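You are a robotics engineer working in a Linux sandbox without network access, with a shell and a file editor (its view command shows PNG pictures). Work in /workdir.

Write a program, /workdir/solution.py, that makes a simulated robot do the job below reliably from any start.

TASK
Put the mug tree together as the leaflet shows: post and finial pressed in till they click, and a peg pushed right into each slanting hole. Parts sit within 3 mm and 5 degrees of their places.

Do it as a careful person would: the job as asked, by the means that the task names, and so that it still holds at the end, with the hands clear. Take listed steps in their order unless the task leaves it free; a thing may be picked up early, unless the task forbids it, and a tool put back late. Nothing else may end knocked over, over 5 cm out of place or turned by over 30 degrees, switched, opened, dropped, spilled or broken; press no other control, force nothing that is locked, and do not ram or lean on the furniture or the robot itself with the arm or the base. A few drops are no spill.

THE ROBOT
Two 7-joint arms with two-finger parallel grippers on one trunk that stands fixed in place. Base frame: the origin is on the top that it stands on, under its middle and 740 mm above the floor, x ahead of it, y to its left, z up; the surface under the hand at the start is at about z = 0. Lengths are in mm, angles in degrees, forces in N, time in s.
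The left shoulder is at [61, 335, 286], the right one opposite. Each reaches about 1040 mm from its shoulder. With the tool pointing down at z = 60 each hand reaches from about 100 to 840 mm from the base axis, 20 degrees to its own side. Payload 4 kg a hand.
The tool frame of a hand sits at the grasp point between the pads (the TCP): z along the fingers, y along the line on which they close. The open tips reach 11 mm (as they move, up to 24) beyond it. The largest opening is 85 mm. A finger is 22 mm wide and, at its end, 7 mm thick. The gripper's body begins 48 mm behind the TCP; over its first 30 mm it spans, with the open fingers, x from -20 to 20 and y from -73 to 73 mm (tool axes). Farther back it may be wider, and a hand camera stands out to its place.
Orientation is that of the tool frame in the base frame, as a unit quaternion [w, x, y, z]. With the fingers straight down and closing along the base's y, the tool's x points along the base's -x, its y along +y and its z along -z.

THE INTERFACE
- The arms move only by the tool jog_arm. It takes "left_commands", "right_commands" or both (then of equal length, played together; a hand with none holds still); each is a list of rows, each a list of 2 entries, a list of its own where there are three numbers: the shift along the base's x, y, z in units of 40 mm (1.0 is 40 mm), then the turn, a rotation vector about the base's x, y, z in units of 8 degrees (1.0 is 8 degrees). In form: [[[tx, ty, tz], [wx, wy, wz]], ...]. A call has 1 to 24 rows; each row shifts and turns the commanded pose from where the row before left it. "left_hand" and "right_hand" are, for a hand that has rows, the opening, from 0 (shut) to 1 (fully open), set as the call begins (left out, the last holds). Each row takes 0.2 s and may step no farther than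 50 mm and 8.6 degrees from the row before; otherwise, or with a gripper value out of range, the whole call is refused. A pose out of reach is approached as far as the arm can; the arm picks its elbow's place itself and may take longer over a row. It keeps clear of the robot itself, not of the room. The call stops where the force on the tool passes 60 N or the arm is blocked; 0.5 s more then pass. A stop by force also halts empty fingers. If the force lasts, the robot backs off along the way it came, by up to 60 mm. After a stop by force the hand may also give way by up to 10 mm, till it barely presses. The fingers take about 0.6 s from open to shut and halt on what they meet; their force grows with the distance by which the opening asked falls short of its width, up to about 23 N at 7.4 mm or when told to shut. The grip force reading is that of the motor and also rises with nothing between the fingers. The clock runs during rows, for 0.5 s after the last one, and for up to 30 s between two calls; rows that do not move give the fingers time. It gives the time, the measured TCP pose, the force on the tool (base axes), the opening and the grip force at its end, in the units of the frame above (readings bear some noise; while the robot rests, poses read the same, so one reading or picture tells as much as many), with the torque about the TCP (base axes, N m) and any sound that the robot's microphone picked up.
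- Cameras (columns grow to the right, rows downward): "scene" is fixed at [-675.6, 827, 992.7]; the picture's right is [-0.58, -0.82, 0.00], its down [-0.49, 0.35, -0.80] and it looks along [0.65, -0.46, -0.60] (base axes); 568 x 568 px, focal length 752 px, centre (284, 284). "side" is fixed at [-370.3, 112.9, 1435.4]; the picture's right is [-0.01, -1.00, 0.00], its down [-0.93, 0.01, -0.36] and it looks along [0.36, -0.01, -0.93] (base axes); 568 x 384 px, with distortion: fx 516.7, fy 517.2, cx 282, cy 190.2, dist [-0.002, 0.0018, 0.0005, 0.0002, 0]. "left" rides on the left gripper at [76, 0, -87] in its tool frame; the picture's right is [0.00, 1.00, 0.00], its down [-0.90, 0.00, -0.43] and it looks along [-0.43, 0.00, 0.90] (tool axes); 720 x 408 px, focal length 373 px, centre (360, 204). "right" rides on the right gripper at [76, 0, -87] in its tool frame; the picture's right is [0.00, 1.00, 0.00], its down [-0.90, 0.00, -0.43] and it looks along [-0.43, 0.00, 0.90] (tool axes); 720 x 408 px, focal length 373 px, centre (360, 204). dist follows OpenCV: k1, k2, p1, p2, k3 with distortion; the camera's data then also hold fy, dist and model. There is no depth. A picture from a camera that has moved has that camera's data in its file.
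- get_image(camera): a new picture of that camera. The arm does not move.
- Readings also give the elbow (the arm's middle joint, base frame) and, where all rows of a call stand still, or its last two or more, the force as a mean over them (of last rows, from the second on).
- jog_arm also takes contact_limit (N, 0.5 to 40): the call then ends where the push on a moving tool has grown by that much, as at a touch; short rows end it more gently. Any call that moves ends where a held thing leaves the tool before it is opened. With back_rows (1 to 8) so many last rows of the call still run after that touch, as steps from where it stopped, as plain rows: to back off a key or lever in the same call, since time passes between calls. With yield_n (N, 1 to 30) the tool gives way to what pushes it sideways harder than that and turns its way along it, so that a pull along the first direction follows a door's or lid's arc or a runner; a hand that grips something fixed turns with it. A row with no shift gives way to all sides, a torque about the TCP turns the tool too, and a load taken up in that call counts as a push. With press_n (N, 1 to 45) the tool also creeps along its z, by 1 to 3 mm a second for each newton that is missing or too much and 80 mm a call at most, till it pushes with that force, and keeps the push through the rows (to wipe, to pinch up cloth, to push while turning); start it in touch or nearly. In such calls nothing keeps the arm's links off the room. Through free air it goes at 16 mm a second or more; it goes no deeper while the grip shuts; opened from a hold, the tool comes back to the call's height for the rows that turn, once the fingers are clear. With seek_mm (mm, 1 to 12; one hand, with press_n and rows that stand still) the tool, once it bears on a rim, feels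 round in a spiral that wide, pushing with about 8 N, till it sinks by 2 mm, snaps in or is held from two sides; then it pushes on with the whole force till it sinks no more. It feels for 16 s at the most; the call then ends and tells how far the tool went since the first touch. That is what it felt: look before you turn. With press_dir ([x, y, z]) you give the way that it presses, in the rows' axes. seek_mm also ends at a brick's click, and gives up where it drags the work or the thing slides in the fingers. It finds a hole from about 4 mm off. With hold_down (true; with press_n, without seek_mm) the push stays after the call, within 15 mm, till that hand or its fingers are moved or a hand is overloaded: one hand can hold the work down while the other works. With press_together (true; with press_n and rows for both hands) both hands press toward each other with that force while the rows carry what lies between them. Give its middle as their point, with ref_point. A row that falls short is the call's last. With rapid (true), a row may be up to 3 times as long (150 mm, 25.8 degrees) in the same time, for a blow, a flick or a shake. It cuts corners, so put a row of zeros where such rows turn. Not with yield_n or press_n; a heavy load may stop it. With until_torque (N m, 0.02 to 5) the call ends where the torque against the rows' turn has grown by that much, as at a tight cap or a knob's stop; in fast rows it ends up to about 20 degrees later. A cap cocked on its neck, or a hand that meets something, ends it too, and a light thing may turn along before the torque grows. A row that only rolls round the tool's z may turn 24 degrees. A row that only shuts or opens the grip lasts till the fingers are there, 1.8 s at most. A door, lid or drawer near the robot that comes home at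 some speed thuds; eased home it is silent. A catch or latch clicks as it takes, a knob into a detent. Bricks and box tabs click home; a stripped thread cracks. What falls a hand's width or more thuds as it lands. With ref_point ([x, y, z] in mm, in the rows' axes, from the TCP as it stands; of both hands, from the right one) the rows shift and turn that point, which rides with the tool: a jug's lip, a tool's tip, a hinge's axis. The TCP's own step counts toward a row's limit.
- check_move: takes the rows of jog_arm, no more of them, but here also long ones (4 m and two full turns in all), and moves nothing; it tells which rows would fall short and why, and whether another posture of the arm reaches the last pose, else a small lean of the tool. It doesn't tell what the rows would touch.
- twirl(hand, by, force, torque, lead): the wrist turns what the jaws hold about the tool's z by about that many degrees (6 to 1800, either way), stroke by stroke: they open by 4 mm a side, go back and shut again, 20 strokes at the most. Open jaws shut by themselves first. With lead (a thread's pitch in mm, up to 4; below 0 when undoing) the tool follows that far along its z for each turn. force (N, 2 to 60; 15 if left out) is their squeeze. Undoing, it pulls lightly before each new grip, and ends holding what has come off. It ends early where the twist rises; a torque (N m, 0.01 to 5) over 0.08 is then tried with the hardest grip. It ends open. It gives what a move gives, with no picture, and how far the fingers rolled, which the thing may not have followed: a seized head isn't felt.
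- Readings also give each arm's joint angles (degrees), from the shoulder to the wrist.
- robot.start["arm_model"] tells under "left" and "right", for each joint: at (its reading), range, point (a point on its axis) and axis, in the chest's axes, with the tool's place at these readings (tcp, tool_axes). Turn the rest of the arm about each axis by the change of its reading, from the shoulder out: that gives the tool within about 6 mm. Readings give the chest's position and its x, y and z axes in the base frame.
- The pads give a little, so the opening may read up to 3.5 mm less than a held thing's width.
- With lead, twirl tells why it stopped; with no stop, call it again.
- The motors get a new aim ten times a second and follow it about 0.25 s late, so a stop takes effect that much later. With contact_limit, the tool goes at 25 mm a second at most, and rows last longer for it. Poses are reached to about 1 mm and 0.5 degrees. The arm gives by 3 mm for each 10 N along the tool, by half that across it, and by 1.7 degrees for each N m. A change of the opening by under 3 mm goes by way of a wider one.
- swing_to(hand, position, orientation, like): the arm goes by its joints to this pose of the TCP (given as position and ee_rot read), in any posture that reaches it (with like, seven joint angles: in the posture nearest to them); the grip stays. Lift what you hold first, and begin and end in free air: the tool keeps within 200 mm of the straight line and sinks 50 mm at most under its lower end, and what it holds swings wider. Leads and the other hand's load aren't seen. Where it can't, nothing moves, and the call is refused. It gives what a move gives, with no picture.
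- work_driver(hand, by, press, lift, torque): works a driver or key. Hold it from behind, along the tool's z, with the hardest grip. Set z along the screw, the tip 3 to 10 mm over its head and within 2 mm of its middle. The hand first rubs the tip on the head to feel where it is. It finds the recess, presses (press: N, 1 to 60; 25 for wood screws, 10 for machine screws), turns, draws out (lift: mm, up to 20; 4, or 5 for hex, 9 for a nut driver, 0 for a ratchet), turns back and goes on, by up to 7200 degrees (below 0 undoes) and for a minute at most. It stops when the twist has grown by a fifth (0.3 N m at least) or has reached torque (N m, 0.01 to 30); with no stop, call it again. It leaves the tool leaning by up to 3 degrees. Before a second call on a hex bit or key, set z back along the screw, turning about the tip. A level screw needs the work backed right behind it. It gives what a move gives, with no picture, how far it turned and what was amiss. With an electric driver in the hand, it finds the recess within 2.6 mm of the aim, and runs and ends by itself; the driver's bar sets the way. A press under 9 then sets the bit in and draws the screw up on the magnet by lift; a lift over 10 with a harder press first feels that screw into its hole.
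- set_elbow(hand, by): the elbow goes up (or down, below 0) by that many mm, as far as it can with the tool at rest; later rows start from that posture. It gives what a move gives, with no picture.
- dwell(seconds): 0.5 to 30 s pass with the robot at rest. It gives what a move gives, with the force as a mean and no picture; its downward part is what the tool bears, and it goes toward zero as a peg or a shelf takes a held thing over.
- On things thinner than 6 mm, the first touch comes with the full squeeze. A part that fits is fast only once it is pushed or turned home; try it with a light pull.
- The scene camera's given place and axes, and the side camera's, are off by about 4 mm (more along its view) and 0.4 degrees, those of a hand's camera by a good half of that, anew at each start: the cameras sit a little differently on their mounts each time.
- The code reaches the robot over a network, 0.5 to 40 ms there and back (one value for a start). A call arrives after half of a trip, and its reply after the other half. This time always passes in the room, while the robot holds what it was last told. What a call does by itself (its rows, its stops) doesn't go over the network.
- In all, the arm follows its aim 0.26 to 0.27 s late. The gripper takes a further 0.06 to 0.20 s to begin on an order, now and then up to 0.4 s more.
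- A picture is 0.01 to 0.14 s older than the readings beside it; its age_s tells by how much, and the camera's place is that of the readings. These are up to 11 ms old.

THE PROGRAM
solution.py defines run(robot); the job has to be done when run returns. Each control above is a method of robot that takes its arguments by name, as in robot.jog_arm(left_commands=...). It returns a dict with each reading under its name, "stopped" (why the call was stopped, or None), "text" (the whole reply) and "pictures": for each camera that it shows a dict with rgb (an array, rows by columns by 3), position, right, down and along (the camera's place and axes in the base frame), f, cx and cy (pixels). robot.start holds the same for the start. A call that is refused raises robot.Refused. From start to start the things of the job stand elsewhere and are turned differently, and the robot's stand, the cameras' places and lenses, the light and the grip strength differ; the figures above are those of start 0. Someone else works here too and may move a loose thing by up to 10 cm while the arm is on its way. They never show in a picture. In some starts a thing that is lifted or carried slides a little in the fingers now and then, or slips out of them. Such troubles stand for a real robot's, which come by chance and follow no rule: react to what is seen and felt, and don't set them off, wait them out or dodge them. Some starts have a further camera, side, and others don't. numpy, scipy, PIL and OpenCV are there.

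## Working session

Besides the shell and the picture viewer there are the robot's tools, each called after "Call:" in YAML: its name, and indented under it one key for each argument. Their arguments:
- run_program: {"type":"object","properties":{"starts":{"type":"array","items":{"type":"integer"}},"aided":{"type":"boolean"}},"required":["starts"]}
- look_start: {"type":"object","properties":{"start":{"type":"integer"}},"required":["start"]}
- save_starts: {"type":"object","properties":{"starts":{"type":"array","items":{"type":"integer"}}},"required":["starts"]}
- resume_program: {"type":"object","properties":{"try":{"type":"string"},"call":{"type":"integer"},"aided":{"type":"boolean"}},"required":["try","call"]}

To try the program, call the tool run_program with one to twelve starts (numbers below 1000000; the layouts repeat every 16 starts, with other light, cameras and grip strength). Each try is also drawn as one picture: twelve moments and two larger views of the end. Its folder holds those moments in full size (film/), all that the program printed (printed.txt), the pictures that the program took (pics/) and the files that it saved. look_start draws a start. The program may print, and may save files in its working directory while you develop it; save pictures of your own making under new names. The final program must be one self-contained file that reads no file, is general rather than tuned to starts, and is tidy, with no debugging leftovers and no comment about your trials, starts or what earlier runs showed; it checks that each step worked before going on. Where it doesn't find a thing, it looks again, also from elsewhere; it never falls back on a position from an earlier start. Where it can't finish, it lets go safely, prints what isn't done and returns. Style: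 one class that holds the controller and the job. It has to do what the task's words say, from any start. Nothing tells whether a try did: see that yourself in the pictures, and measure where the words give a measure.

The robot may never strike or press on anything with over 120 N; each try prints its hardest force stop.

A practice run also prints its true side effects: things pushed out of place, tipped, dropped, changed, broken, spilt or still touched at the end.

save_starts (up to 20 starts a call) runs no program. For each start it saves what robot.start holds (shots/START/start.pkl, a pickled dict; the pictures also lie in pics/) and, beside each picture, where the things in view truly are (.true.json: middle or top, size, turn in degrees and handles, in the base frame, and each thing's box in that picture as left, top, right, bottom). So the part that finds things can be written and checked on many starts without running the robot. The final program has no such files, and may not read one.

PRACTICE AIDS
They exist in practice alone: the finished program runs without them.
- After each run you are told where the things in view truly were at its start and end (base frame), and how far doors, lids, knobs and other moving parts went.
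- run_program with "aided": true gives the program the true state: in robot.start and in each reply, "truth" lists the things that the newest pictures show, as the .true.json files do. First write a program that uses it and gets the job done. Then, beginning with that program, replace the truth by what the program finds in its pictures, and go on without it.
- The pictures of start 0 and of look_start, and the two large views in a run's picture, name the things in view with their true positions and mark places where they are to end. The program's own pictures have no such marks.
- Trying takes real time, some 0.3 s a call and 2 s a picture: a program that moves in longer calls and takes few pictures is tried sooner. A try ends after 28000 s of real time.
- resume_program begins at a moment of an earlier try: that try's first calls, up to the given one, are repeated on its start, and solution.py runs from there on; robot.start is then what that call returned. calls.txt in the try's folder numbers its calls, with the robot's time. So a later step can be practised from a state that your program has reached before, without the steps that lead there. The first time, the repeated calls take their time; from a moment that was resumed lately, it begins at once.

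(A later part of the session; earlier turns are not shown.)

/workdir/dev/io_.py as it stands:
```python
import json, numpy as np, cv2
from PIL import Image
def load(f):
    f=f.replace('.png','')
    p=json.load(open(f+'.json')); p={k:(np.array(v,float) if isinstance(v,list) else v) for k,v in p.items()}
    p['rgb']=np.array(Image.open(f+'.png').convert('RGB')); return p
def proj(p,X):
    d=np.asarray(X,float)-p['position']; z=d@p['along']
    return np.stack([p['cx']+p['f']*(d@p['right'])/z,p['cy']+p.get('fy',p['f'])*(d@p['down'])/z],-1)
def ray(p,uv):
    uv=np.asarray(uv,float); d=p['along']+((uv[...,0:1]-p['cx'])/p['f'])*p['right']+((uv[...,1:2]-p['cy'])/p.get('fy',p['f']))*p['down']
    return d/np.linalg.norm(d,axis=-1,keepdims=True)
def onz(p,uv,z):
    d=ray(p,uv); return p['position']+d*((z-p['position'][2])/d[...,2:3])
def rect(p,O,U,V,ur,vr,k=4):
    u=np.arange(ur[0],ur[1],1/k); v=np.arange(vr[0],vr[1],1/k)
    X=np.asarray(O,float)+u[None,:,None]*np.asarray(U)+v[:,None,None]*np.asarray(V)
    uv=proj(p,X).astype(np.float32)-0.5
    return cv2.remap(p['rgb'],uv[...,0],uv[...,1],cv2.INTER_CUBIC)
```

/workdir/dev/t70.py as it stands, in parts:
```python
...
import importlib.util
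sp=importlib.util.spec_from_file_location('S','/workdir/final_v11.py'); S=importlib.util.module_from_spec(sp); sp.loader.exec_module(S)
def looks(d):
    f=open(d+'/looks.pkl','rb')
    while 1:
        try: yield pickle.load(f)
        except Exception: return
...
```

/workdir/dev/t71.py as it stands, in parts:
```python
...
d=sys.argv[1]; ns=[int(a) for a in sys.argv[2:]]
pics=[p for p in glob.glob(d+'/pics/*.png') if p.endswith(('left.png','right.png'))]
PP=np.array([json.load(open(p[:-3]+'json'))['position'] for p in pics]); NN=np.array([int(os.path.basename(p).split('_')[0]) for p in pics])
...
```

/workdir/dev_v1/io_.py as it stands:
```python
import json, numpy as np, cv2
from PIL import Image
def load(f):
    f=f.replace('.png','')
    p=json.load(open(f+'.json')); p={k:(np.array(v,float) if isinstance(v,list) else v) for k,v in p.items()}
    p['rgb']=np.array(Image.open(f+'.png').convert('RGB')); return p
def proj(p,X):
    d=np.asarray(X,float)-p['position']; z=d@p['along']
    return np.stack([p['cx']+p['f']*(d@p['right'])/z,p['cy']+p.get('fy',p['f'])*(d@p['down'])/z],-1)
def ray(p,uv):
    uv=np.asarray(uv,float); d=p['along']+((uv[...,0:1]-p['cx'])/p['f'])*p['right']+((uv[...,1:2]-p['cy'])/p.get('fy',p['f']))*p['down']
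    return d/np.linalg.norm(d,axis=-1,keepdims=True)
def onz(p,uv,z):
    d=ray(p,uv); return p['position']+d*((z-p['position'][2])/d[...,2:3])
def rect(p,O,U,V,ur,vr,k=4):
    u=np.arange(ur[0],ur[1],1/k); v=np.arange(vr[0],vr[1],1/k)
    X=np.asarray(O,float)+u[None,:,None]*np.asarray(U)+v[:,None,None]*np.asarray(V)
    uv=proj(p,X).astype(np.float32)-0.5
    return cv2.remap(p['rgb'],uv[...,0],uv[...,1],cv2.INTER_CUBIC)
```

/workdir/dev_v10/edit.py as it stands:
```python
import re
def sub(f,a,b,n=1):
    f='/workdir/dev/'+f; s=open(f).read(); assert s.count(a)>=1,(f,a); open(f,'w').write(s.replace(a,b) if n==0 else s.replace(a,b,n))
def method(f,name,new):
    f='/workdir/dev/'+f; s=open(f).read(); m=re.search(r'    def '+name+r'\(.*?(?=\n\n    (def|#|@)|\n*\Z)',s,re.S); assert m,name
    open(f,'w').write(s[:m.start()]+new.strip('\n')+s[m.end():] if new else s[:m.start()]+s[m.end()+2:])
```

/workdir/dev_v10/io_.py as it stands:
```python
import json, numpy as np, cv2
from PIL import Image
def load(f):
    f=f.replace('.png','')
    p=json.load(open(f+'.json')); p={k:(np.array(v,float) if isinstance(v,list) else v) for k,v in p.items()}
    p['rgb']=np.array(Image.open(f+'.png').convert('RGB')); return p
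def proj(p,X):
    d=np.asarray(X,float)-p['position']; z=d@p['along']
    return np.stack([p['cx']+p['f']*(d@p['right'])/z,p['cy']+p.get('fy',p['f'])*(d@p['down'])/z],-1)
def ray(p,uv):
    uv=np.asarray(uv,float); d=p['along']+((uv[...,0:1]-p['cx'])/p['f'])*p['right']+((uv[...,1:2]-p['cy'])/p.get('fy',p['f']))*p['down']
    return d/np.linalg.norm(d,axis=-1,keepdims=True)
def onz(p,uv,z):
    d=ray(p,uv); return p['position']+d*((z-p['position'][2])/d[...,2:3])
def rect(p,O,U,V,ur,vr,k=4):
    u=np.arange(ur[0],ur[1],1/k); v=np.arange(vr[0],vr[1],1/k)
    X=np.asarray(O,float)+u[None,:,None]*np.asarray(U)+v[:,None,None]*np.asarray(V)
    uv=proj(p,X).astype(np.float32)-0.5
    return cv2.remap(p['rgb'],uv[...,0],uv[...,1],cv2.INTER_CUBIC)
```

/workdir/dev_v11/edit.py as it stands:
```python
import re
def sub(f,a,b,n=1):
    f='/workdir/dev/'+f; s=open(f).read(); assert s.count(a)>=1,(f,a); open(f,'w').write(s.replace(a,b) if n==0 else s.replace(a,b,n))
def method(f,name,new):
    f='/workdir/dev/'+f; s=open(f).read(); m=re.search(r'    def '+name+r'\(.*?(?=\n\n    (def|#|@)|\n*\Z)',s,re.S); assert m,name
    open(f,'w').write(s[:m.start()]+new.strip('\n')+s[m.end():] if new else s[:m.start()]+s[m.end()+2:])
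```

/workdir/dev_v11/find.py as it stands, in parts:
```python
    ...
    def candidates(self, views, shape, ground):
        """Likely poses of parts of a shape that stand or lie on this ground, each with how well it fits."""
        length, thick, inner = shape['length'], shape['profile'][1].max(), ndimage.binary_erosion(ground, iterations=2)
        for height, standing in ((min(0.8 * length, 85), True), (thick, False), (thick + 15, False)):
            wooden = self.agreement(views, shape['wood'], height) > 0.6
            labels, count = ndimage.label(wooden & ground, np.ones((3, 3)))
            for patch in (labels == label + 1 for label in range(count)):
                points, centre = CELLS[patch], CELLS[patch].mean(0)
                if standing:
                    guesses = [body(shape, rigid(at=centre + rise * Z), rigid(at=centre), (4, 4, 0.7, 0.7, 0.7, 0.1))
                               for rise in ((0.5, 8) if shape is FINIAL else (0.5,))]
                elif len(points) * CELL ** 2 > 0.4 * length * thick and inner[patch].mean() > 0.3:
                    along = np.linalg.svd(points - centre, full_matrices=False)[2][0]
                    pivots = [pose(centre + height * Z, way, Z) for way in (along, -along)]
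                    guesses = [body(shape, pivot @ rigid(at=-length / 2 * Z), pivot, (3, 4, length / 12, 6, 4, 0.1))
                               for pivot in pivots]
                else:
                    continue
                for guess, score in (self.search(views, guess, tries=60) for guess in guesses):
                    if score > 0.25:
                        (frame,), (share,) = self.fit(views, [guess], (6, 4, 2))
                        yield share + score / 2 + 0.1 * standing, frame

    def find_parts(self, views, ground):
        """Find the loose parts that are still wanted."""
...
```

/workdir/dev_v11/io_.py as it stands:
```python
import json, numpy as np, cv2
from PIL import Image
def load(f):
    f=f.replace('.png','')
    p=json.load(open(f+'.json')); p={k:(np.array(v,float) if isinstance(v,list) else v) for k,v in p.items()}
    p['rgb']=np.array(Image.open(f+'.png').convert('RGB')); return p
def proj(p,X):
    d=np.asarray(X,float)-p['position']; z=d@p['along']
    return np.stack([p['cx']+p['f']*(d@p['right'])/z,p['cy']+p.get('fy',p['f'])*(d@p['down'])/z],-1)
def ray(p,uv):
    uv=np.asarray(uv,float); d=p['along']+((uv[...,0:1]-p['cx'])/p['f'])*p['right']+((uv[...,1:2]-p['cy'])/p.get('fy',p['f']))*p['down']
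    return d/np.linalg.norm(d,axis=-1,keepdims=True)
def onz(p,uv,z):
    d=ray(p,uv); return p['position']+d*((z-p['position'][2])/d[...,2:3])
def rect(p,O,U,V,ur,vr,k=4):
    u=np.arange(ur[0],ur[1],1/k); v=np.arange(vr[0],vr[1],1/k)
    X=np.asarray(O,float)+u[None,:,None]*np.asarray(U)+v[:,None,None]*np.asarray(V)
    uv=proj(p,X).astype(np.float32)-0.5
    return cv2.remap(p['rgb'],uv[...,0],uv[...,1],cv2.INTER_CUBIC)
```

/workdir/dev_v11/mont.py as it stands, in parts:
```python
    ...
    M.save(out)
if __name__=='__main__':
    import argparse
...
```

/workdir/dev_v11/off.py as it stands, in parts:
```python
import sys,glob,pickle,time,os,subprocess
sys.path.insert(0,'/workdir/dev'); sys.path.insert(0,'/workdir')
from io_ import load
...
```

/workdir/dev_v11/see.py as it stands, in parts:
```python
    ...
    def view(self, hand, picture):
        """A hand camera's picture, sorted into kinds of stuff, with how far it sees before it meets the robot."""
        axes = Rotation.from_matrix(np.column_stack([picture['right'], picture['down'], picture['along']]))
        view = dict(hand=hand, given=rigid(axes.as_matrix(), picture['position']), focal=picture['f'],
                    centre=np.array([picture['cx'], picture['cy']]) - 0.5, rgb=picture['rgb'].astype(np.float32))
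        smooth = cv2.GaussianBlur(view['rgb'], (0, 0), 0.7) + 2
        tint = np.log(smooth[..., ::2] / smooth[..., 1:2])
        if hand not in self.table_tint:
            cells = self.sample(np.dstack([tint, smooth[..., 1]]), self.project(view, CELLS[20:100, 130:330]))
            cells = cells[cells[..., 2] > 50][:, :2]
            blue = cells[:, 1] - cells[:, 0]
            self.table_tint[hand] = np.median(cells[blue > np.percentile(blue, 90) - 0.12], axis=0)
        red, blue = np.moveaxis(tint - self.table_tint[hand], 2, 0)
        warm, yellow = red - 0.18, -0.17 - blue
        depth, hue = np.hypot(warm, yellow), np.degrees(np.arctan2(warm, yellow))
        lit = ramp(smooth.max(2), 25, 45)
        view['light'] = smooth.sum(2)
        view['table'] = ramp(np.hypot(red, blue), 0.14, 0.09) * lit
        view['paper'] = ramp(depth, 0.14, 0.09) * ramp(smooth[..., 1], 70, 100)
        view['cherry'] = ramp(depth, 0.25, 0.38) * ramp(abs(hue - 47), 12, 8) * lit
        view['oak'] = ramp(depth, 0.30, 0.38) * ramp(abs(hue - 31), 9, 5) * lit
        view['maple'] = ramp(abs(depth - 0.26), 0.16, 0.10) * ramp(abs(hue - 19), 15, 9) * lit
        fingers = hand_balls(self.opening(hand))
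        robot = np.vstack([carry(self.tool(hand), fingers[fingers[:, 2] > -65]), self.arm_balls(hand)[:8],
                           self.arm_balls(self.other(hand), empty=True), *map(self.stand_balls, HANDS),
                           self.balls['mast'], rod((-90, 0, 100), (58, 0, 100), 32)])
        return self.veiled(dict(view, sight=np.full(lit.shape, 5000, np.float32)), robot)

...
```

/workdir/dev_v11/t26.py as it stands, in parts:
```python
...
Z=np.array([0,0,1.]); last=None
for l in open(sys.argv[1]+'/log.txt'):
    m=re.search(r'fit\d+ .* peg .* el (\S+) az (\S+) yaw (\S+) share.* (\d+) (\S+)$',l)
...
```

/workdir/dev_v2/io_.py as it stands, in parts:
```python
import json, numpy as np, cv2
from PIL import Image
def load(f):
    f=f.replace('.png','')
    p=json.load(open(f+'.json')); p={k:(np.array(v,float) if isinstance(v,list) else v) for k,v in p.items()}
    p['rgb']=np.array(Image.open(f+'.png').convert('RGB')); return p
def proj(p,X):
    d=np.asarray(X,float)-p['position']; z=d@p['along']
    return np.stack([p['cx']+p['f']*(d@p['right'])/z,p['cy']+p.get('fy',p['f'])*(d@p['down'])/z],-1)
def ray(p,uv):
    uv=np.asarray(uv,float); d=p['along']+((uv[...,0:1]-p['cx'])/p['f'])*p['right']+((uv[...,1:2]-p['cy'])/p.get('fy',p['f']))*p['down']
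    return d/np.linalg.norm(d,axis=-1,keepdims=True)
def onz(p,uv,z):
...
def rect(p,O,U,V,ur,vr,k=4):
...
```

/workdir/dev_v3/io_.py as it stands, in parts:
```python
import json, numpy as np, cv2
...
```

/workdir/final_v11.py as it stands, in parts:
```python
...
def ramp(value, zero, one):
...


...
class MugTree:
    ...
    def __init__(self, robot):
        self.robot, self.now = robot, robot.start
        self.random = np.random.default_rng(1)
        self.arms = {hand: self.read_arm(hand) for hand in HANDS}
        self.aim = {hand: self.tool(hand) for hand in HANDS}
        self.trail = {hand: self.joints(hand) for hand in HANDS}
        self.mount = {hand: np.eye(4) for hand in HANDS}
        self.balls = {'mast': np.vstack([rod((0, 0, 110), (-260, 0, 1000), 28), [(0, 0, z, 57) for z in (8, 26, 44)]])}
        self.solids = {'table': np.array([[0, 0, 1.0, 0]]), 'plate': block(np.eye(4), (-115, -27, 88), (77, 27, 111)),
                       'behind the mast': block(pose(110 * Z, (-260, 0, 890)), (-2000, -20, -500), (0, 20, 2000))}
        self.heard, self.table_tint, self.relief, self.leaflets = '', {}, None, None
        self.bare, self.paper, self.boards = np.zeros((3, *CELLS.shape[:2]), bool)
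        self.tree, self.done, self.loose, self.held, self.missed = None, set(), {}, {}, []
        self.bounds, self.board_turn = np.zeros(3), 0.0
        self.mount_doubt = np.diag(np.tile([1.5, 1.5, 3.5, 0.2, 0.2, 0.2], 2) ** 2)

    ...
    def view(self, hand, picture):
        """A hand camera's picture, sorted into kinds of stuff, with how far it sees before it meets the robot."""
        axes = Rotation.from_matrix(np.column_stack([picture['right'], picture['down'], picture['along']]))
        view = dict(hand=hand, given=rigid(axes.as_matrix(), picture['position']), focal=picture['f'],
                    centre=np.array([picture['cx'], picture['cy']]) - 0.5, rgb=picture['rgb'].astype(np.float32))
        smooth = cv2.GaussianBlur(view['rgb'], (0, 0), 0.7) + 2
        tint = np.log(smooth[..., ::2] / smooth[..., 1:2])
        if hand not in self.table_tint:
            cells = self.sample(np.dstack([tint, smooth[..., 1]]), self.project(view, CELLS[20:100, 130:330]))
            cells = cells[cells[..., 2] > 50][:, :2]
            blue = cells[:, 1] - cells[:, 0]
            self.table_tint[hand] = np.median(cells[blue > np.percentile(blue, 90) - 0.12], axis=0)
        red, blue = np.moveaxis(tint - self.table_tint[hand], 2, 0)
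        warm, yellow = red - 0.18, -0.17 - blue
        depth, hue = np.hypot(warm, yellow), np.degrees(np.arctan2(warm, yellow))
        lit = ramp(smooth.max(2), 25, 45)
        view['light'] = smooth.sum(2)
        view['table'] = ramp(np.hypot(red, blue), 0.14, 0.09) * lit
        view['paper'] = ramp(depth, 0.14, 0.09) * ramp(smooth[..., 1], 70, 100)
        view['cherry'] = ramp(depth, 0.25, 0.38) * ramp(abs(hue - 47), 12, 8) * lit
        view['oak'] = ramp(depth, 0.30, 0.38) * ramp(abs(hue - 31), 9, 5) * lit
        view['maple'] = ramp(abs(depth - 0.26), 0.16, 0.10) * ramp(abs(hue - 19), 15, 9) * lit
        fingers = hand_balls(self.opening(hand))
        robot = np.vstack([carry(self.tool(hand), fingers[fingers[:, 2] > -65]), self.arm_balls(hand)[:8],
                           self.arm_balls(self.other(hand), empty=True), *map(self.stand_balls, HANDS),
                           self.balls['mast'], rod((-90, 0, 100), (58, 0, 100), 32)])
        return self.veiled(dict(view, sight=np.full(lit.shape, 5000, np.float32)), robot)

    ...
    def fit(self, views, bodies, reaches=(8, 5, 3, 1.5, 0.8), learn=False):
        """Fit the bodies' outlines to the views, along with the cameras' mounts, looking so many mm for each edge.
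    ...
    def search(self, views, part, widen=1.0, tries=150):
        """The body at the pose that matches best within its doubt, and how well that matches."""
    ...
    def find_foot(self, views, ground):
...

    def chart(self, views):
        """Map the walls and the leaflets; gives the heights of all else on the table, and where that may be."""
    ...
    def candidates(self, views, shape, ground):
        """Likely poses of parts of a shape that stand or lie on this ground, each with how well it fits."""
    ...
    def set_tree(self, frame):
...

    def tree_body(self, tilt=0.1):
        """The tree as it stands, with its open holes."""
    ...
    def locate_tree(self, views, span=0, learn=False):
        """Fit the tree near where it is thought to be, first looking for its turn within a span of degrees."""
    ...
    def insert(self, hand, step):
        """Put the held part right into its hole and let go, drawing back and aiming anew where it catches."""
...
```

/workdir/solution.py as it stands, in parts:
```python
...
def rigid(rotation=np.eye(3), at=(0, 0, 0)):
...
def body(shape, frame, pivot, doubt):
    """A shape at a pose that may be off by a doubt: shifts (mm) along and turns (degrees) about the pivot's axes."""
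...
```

```bash
cd /workdir && cat > dev/t72.py <<'EOF'
import sys,glob,pickle,json,os,numpy as np,cv2,gzip,re,copy
sys.path.insert(0,'/workdir/dev')
from io_ import load
np.set_printoptions(precision=2, suppress=True, linewidth=200)
def build(src):
    g={}; exec(compile(src,'src','exec'),g); return g
old=open('/workdir/final_v11.py').read()
A="ramp(depth, 0.25, 0.38) * ramp(abs(hue - 47), 12, 8) * lit"; assert A in old
VAR=[old,old.replace(A,"ramp(depth, 0.20, 0.30) * ramp(hue, 35, 39) * ramp(hue - 17 * ramp(depth, 0.6, 0.25), 59, 55) * lit")]
G=[build(v) for v in VAR]
def looks(d):
    f=open(d+'/looks.pkl','rb')
    while 1:
        try: yield pickle.load(f)
        except Exception: return
def run(d):
    start=int(d.split('start')[1]); Ls={L['n']:L for L in looks(d)}
    pics=[p for p in glob.glob(d+'/pics/*.png') if p.endswith(('left.png','right.png'))]
    PP=np.array([json.load(open(p[:-3]+'json'))['position'] for p in pics]); NN=np.array([int(os.path.basename(p).split('_')[0]) for p in pics])
    order=[pics[k] for k in np.argsort(NN) if NN[k]>0]
    P=dict(zip(sorted(Ls),order)); log=open(d+'/log.txt').read()
    first=int(re.search(r'> carry_out post call (\d+)',log)[1])
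    pairs=sorted({(int(a),int(b)) for a,b in re.findall(r'\[(\d+), (\d+)\] foot',log)})[:2]
    trees=sorted({(int(a),int(b)) for a,b in re.findall(r'\[(\d+), (\d+)\] tree',log)})[2::6]
    out=[]
    for g in G:
        class R: pass
        R.start=pickle.load(open(f'/workdir/shots/{start%16}/start.pkl','rb')); s=g['MugTree'](R); s.table_tint=Ls[max(Ls)]['state']['table_tint']
        def view(n): s.now=Ls[n]['now']; return s.view(Ls[n]['hand'],load(P[n]))
        views=[view(n) for n in sorted(Ls) if n<=first][:10]
        h,ground=s.chart(views); foot=s.find_foot(views,ground); s.set_tree(g['pose'](foot)); s.locate_tree(views,learn=True)
        c=sorted(s.candidates(views,g['POST'],ground&(np.linalg.norm(g['CELLS']-s.tree[:3,3]*(1,1,0),axis=2)>69)),key=lambda r:-r[0])
        o=f"foot {s.tree[:2,3].round(1)} post {[(round(float(a),2),F[:2,3].round().tolist()) for a,F in c[:1]]} next {max([a for a,F in c if np.linalg.norm(F[:3,3]-c[0][1][:3,3])>10],default=0):.2f}"
        for pr in pairs+trees:
            L=Ls[pr[1]]; s.__dict__.update(copy.deepcopy(L['state'])); s.held={h:dict(shape=g[a.upper()],grasp=Gr) for h,(a,Gr) in L['held'].items()}
            vs=[view(n) for n in pr]; s.set_tree(s.tree)
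            (F,),(sh,)=s.fit(vs,[s.tree_body()],(5,3,1.5,.8)); o+=f" | {sh:.2f} {(F-s.tree)[:2,3].round(1)}"
        out.append(o)
    print(d[5:],*out,sep='\n  ',flush=True)
if __name__=='__main__':
    from multiprocessing import Pool
    ds=[d for a in sys.argv[1:] for d in sorted(glob.glob('runs/'+a))]
    Pool(2).map(run,ds,1)
EOF
OMP_NUM_THREADS=1 timeout 560 python3 dev/t72.py '047_start20006' '044_start1*' '047_start2002*' '047_start2003*'
```

```text
044_start103
  foot [222.8  22.2] post [(1.15, [239.0, -106.0])] next 0.00 | 0.75 [0.8 0.7] | 0.54 [-0.1 -0.1] | 0.78 [0.4 0.1] | 0.78 [0.8 0.7] | 0.76 [ 0.2 -0.1] | 0.79 [0.1 0.8] | 0.71 [-0.1  0.2]
  foot [222.8  22.2] post [(1.25, [239.0, -106.0])] next 0.00 | 0.84 [0.8 0.7] | 0.61 [-0.1 -0. ] | 0.84 [0.5 0.1] | 0.88 [0.7 0.7] | 0.85 [ 0.2 -0.1] | 0.82 [-0.   0.7] | 0.78 [-0.1  0.2]
047_start20006
  foot [161.9  46.4] post [(0.6, [126.0, -241.0])] next 0.36 | 0.28 [ 1.8 -0.9] | 0.33 [ 1.1 -1.2] | 0.68 [ 0.1 -0.1] | 0.81 [0.2 0.1] | 0.68 [ 0.4 -0.6] | 0.87 [0.3 0.3] | 0.82 [-0.7  0.3]
  foot [161.9  46.4] post [(0.61, [129.0, -236.0])] next 0.36 | 0.78 [ 1.8 -0.9] | 0.61 [ 1. -1.] | 0.80 [-0.  -0.1] | 0.90 [0.2 0.1] | 0.75 [ 0.4 -0.5] | 0.94 [0.3 0.3] | 0.84 [-0.7  0.4]
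044_start104
  foot [160.1  30.7] post [(1.29, [151.0, -205.0])] next 0.00 | 0.75 [2.4 0.2] | 0.57 [0.2 0. ] | 0.86 [-1.1 -0.1] | 0.78 [0.1 0. ] | 0.83 [-1.7 -1.1] | 0.88 [-0.1 -0.3] | 0.83 [-0.1  0.3]
  foot [160.1  30.7] post [(1.37, [151.0, -205.0])] next 0.00 | 0.82 [2.4 0.2] | 0.64 [0.2 0. ] | 0.94 [-1.1 -0. ] | 0.86 [ 0.2 -0.1] | 0.87 [-1.7 -1.1] | 0.89 [-0.  -0.4] | 0.87 [-0.1  0.3]
044_start106
  foot [254.7  17.4] post [(1.21, [303.0, -150.0])] next 0.37 | 0.72 [0.3 0.5] | 0.53 [0.1 0. ] | 0.77 [ 0.3 -0.1] | 0.78 [-0. -1.] | 0.77 [-0.2 -0.2] | 0.78 [0.1 0. ] | 0.67 [-0.1 -0.2]
  foot [254.7  17.4] post [(1.35, [303.0, -150.0])] next 0.00 | 0.81 [0.4 0.6] | 0.63 [0.3 0.3] | 0.84 [ 0.3 -0.1] | 0.83 [-0. -1.] | 0.85 [-0.2 -0.2] | 0.83 [0.1 0.1] | 0.75 [-0. -0.]
044_start109
  foot [170.3  26.2] post [(1.26, [278.0, -158.0])] next 0.00 | 0.52 [ 0.6 -0.1] | 0.42 [-0.3  0.5] | 0.74 [ 0.6 -0.3] | 0.84 [ 0.2 -0.6] | 0.77 [ 0.4 -0.1] | 0.88 [0.5 0.3] | 0.85 [ 0.1 -0.4]
  foot [170.3  26.2] post [(1.38, [278.0, -158.0])] next 0.00 | 0.81 [ 0.6 -0.2] | 0.62 [-0.2  0.4] | 0.87 [ 0.6 -0.3] | 0.90 [ 0.2 -0.5] | 0.92 [ 0.4 -0.1] | 0.88 [0.6 0.2] | 0.90 [ 0.1 -0.4]
044_start110
  foot [158.1  11.1] post [(1.14, [183.0, -170.0])] next 0.00 | 0.50 [ 1.2 -0.3] | 0.43 [-0.1 -0.1] | 0.80 [0.1 0.4] | 0.71 [-0.   0.1] | 0.77 [0.2 0.2] | 0.87 [ 0.1 -0.3] | 0.77 [0.  0.4]
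  foot [158.1  11.1] post [(1.21, [183.0, -171.0])] next 0.00 | 0.80 [ 1.2 -0.5] | 0.59 [ 0.1 -0.2] | 0.87 [0.2 0.4] | 0.84 [-0.1  0.2] | 0.85 [0.2 0.2] | 0.94 [ 0.1 -0.2] | 0.84 [0.1 0.4]
044_start112
  foot [174.3  16.9] post [(1.3, [231.0, -262.0])] next 0.00 | 0.60 [-0.1 -0.2] | 0.51 [-0.6  0.2] | 0.79 [-0.2  0.2] | 0.77 [-0.7  0. ] | 0.87 [-0.3  0.1] | 0.84 [0.1 0.2] | 0.85 [0.  0.1]
  foot [174.3  16.9] post [(1.44, [231.0, -262.0])] next 0.00 | 0.78 [-0.2 -0. ] | 0.67 [-0.6  0.4] | 0.85 [-0.2  0.1] | 0.88 [-0.6  0. ] | 0.90 [-0.3  0.1] | 0.87 [0.2 0.2] | 0.89 [-0.   0.1]
044_start113
  foot [238.9  17.9] post [(1.17, [250.0, -108.0])] next 0.00 | 0.74 [0.4 0.3] | 0.54 [0.1 0.2] | 0.83 [-0.  -0.4] | 0.81 [ 0.  -0.1] | 0.85 [ 0.2 -0.7] | 0.85 [-0.2 -0.1] | 0.75 [-0.3 -0.2]
  foot [238.9  17.9] post [(1.31, [250.0, -108.0])] next 0.00 | 0.81 [0.4 0.3] | 0.62 [0.1 0.2] | 0.88 [-0.  -0.4] | 0.91 [ 0.1 -0. ] | 0.89 [ 0.2 -0.7] | 0.89 [-0.2 -0.1] | 0.88 [-0.2 -0.2]
044_start114
  foot [171.6  40.2] post [(1.25, [269.0, -229.0])] next 0.00 | 0.77 [ 0.4 -0.1] | 0.66 [0.3 0.5] | 0.72 [0.3 0.1] | 0.81 [ 0.4 -0.1] | 0.74 [-0.1 -0.3] | 0.82 [-0.3 -0.1] | 0.63 [ 0.1 -0. ]
  foot [171.7  40.2] post [(1.41, [269.0, -229.0])] next 0.00 | 0.79 [ 0.4 -0.1] | 0.69 [0.3 0.5] | 0.86 [0.3 0.1] | 0.88 [ 0.4 -0.1] | 0.83 [-0.  -0.2] | 0.92 [-0.4 -0.1] | 0.68 [ 0.2 -0.1]
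047_start20027
  foot [143.6  44.2] post [(1.22, [278.0, -49.0])] next 0.00 | 0.50 [1.1 0.1] | 0.50 [0.  0.1] | 0.77 [0.1 0. ] | 0.89 [ 0.8 -0.5] | 0.70 [0.1 0.1] | 0.79 [0.1 0.1] | 0.78 [0.3 0.2]
  foot [143.6  44.2] post [(1.37, [278.0, -49.0])] next 0.00 | 0.70 [1.1 0.1] | 0.64 [0.1 0.2] | 0.91 [0.1 0. ] | 0.93 [ 0.8 -0.5] | 0.76 [0.1 0.1] | 0.92 [0.1 0.2] | 0.91 [0.2 0.1]
047_start20030
  foot [158.4  11.8] post [(1.08, [183.0, -170.0])] next 0.00 | 0.53 [ 0.4 -0.6] | 0.47 [ 0.1 -0. ] | 0.78 [1.2 1. ] | 0.70 [-0.8  0.2] | 0.77 [ 0.5 -0. ] | 0.84 [ 0.2 -0.4] | 0.75 [0. 0.]
  foot [158.4  11.8] post [(1.18, [183.0, -170.0])] next 0.00 | 0.79 [ 0.3 -0.9] | 0.61 [ 0.1 -0.2] | 0.83 [1.2 1. ] | 0.84 [-0.9  0.3] | 0.86 [ 0.5 -0. ] | 0.89 [ 0.2 -0.3] | 0.89 [0. 0.]
```

```bash
cd /workdir && python3 - <<'EOF'
s=open('dev/t72.py').read()
s=s.replace("G=[build(v) for v in VAR]","""B="(4, 4, 0.7, 0.7, 0.7, 0.1))"; assert B in old
VAR=[VAR[1],VAR[1].replace(B,"(thick/2, thick/2, 0.7, 0.7, 0.7, 0.1))")]
G=[build(v) for v in VAR]""")
a=s.index("        c=sorted(s.candidates"); b=s.index("        out.append(o)")
s=s[:a]+"""        ok=s.find_parts(views,ground); o=str(ok)
        for k in ('POST','FINIAL'):
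            c=sorted(s.candidates(views,g[k],ground&(np.linalg.norm(g['CELLS']-s.tree[:3,3]*(1,1,0),axis=2)>69)),key=lambda r:-r[0])
            o+=f" {k} {[(round(float(a),2),F[:3,3].round().tolist()) for a,F in c[:1]]} next {max([a for a,F in c if np.linalg.norm(F[:3,3]-c[0][1][:3,3])>45],default=0):.2f}"
"""+s[b:]
open('dev/t73.py','w').write(s)
EOF
OMP_NUM_THREADS=1 timeout 570 python3 dev/t73.py '047_start*' '044_start1*' '043_start*'
```

```text
047_start20004
  True POST [(1.41, [263.0, -210.0, 1.0])] next 0.00 FINIAL [(1.26, [67.0, -146.0, 9.0])] next 0.00
  True POST [(1.41, [263.0, -210.0, 1.0])] next 0.00 FINIAL [(1.26, [68.0, -146.0, 9.0])] next 0.41
047_start20005
  True POST [(1.39, [157.0, -101.0, 23.0])] next 0.75 FINIAL [(1.27, [194.0, -157.0, 8.0])] next 0.77
  True POST [(1.39, [157.0, -101.0, 23.0])] next 0.75 FINIAL [(1.28, [194.0, -157.0, 8.0])] next 0.77
047_start20007
  True POST [(1.24, [237.0, -107.0, 0.0])] next 0.00 FINIAL [(1.21, [180.0, -219.0, 2.0])] next 0.00
  True POST [(1.24, [237.0, -107.0, 0.0])] next 0.00 FINIAL [(1.21, [180.0, -219.0, 2.0])] next 0.00
047_start20006
  False POST [(0.69, [130.0, -232.0, 1.0])] next 0.30 FINIAL [(1.34, [-1.0, -238.0, 0.0])] next 0.00
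  True POST [(1.31, [133.0, -223.0, 1.0])] next 0.30 FINIAL [(1.34, [-0.0, -238.0, 0.0])] next 0.00
047_start20009
  True POST [(1.4, [277.0, -54.0, 23.0])] next 0.79 FINIAL [(1.29, [-0.0, -150.0, 4.0])] next 0.00
  True POST [(1.4, [277.0, -54.0, 23.0])] next 0.79 FINIAL [(1.29, [-2.0, -152.0, 0.0])] next 0.00
047_start20015
  True POST [(1.34, [212.0, -722.0, 1.0])] next 0.31 FINIAL [(1.41, [114.0, -776.0, 4.0])] next 0.00
  True POST [(1.43, [212.0, -722.0, 1.0])] next 0.31 FINIAL [(1.41, [114.0, -776.0, 4.0])] next 0.00
047_start20016
  True POST [(1.42, [232.0, -262.0, 0.0])] next 0.00 FINIAL [(1.33, [-1.0, -144.0, 1.0])] next 0.82
  True POST [(1.4, [232.0, -262.0, 0.0])] next 0.00 FINIAL [(1.33, [-1.0, -144.0, 1.0])] next 0.82
047_start20017
  True POST [(1.3, [249.0, -107.0, 1.0])] next 0.00 FINIAL [(1.2, [15.0, -128.0, 8.0])] next 0.00
  True POST [(1.3, [249.0, -107.0, 1.0])] next 0.00 FINIAL [(1.22, [15.0, -128.0, 5.0])] next 0.00
047_start20018
  True POST [(1.42, [269.0, -228.0, 1.0])] next 0.00 FINIAL [(1.25, [31.0, -188.0, 9.0])] next 0.00
  True POST [(1.41, [269.0, -228.0, 1.0])] next 0.00 FINIAL [(1.26, [31.0, -188.0, 9.0])] next 0.00
047_start20019
  True POST [(1.4, [340.0, -73.0, 23.0])] next 0.82 FINIAL [(1.28, [124.0, -181.0, 8.0])] next 0.00
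  True POST [(1.4, [340.0, -73.0, 23.0])] next 0.82 FINIAL [(1.28, [124.0, -181.0, 8.0])] next 0.00
047_start20027
  True POST [(1.37, [278.0, -49.0, 1.0])] next 0.00 FINIAL [(1.29, [59.0, -109.0, 9.0])] next 0.00
  True POST [(1.37, [278.0, -49.0, 1.0])] next 0.00 FINIAL [(1.29, [59.0, -109.0, 9.0])] next 0.00
047_start20030
  True POST [(1.17, [183.0, -170.0, 2.0])] next 0.00 FINIAL [(1.12, [103.0, -167.0, 9.0])] next 0.45
  True POST [(1.17, [183.0, -170.0, 2.0])] next 0.00 FINIAL [(1.12, [103.0, -167.0, 9.0])] next 0.44
044_start103
  True POST [(1.25, [239.0, -106.0, 0.0])] next 0.00 FINIAL [(1.19, [181.0, -218.0, 3.0])] next 0.00
  True POST [(1.25, [239.0, -106.0, 0.0])] next 0.00 FINIAL [(1.19, [181.0, -218.0, 3.0])] next 0.00
044_start104
  True POST [(1.37, [151.0, -205.0, 1.0])] next 0.00 FINIAL [(1.11, [82.0, -227.0, 1.0])] next 0.00
  True POST [(1.37, [151.0, -205.0, 1.0])] next 0.00 FINIAL [(1.11, [82.0, -227.0, 1.0])] next 0.00
044_start106
  True POST [(1.35, [303.0, -150.0, 1.0])] next 0.00 FINIAL [(1.32, [134.0, -269.0, 1.0])] next 0.00
  True POST [(1.34, [303.0, -150.0, 1.0])] next 0.00 FINIAL [(1.33, [134.0, -269.0, 1.0])] next 0.00
044_start109
  True POST [(1.38, [278.0, -158.0, 0.0])] next 0.00 FINIAL [(1.3, [53.0, -138.0, 9.0])] next 0.47
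  True POST [(1.38, [278.0, -158.0, 0.0])] next 0.00 FINIAL [(1.3, [53.0, -138.0, 9.0])] next 0.47
044_start110
  True POST [(1.21, [183.0, -170.0, 2.0])] next 0.00 FINIAL [(1.0, [103.0, -167.0, 9.0])] next 0.45
  True POST [(1.22, [183.0, -171.0, 2.0])] next 0.00 FINIAL [(1.0, [103.0, -167.0, 9.0])] next 0.46
044_start112
  True POST [(1.44, [231.0, -262.0, 1.0])] next 0.00 FINIAL [(1.32, [-1.0, -144.0, 1.0])] next 0.44
  True POST [(1.44, [231.0, -262.0, 1.0])] next 0.00 FINIAL [(1.31, [-1.0, -144.0, 1.0])] next 0.46
044_start113
  True POST [(1.31, [250.0, -108.0, 0.0])] next 0.00 FINIAL [(1.29, [17.0, -128.0, 8.0])] next 0.00
  True POST [(1.31, [250.0, -108.0, 0.0])] next 0.00 FINIAL [(1.3, [17.0, -128.0, 8.0])] next 0.00
044_start114
  True POST [(1.41, [269.0, -229.0, 1.0])] next 0.00 FINIAL [(1.27, [32.0, -188.0, 9.0])] next 0.48
  True POST [(1.41, [269.0, -229.0, 1.0])] next 0.00 FINIAL [(1.28, [32.0, -188.0, 9.0])] next 0.47
043_start100
  True POST [(1.39, [264.0, -210.0, 0.0])] next 0.00 FINIAL [(1.31, [67.0, -146.0, 5.0])] next 0.85
  True POST [(1.4, [264.0, -210.0, 0.0])] next 0.00 FINIAL [(1.29, [68.0, -146.0, 9.0])] next 0.57
043_start101
  True POST [(1.37, [157.0, -101.0, 22.0])] next 0.72 FINIAL [(1.27, [194.0, -158.0, 7.0])] next 0.00
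  True POST [(1.37, [157.0, -101.0, 22.0])] next 0.72 FINIAL [(1.27, [194.0, -158.0, 7.0])] next 0.00
043_start102
  False POST [(1.11, [133.0, -224.0, 1.0])] next 0.33 FINIAL [(1.33, [-0.0, -238.0, 1.0])] next 0.00
  True POST [(1.39, [133.0, -224.0, 1.0])] next 0.33 FINIAL [(1.33, [-0.0, -238.0, 1.0])] next 0.00
043_start105
  True POST [(1.42, [278.0, -53.0, 23.0])] next 0.81 FINIAL [(1.36, [-1.0, -151.0, 1.0])] next 0.40
  True POST [(1.42, [278.0, -53.0, 23.0])] next 0.81 FINIAL [(1.36, [-1.0, -151.0, 1.0])] next 0.53
043_start107
  True POST [(1.37, [278.0, -47.0, 1.0])] next 0.00 FINIAL [(1.3, [59.0, -106.0, 9.0])] next 0.00
  True POST [(1.36, [278.0, -47.0, 1.0])] next 0.00 FINIAL [(1.31, [59.0, -106.0, 9.0])] next 0.00
043_start108
  True POST [(1.41, [255.0, -152.0, 0.0])] next 0.00 FINIAL [(1.27, [24.0, -145.0, 8.0])] next 0.00
  True POST [(1.4, [255.0, -152.0, 0.0])] next 0.00 FINIAL [(1.28, [25.0, -145.0, 9.0])] next 0.00
043_start111
  True POST [(1.39, [213.0, -722.0, 1.0])] next 0.27 FINIAL [(1.39, [114.0, -778.0, 1.0])] next 0.00
  True POST [(1.44, [213.0, -722.0, -0.0])] next 0.27 FINIAL [(1.38, [114.0, -778.0, 1.0])] next 0.00
043_start115
  True POST [(1.4, [339.0, -71.0, 23.0])] next 0.80 FINIAL [(1.25, [123.0, -179.0, 8.0])] next 0.00
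  True POST [(1.4, [339.0, -71.0, 23.0])] next 0.80 FINIAL [(1.26, [124.0, -179.0, 8.0])] next 0.00
```

```bash
cd /workdir && grep -n "view\['cherry'\]" dev/see.py; grep -n "0.7, 0.7, 0.7, 0.1" dev/find.py; python3 - <<'EOF'
import sys; sys.path.insert(0,'dev')
from edit import *
sub('see.py',"""        view['cherry'] = ramp(depth, 0.25, 0.38) * ramp(abs(hue - 47), 12, 8) * lit
""","""        sheen = ramp(depth, 0.6, 0.25)  # where the wood mirrors the light, it looks paler and redder
        view['cherry'] = ramp(depth, 0.20, 0.30) * ramp(hue, 35, 39) * ramp(hue - 17 * sheen, 59, 55) * lit
""")
sub('find.py',"""                    guesses = [body(shape, rigid(at=centre + rise * Z), rigid(at=centre), (4, 4, 0.7, 0.7, 0.7, 0.1))
""","""                    doubt = (thick / 2, thick / 2, 0.7, 0.7, 0.7, 0.1)
                    guesses = [body(shape, rigid(at=centre + rise * Z), rigid(at=centre), doubt)
""")
EOF
./mk.sh final && diff solution.py final_v11.py; awk 'length>120' solution.py | wc -l; cp solution.py final_v12.py
```

```text
27:        view['cherry'] = ramp(depth, 0.25, 0.38) * ramp(abs(hue - 47), 12, 8) * lit
98:                    guesses = [body(shape, rigid(at=centre + rise * Z), rigid(at=centre), (4, 4, 0.7, 0.7, 0.7, 0.1))
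624,625c624
<         sheen = ramp(depth, 0.6, 0.25)  # where the wood mirrors the light, it looks paler and redder
<         view['cherry'] = ramp(depth, 0.20, 0.30) * ramp(hue, 35, 39) * ramp(hue - 17 * sheen, 59, 55) * lit
---
>         view['cherry'] = ramp(depth, 0.25, 0.38) * ramp(abs(hue - 47), 12, 8) * lit
834,835c833
<                     doubt = (thick / 2, thick / 2, 0.7, 0.7, 0.7, 0.1)
<                     guesses = [body(shape, rigid(at=centre + rise * Z), rigid(at=centre), doubt)
---
>                     guesses = [body(shape, rigid(at=centre + rise * Z), rigid(at=centre), (4, 4, 0.7, 0.7, 0.7, 0.1))
0
```

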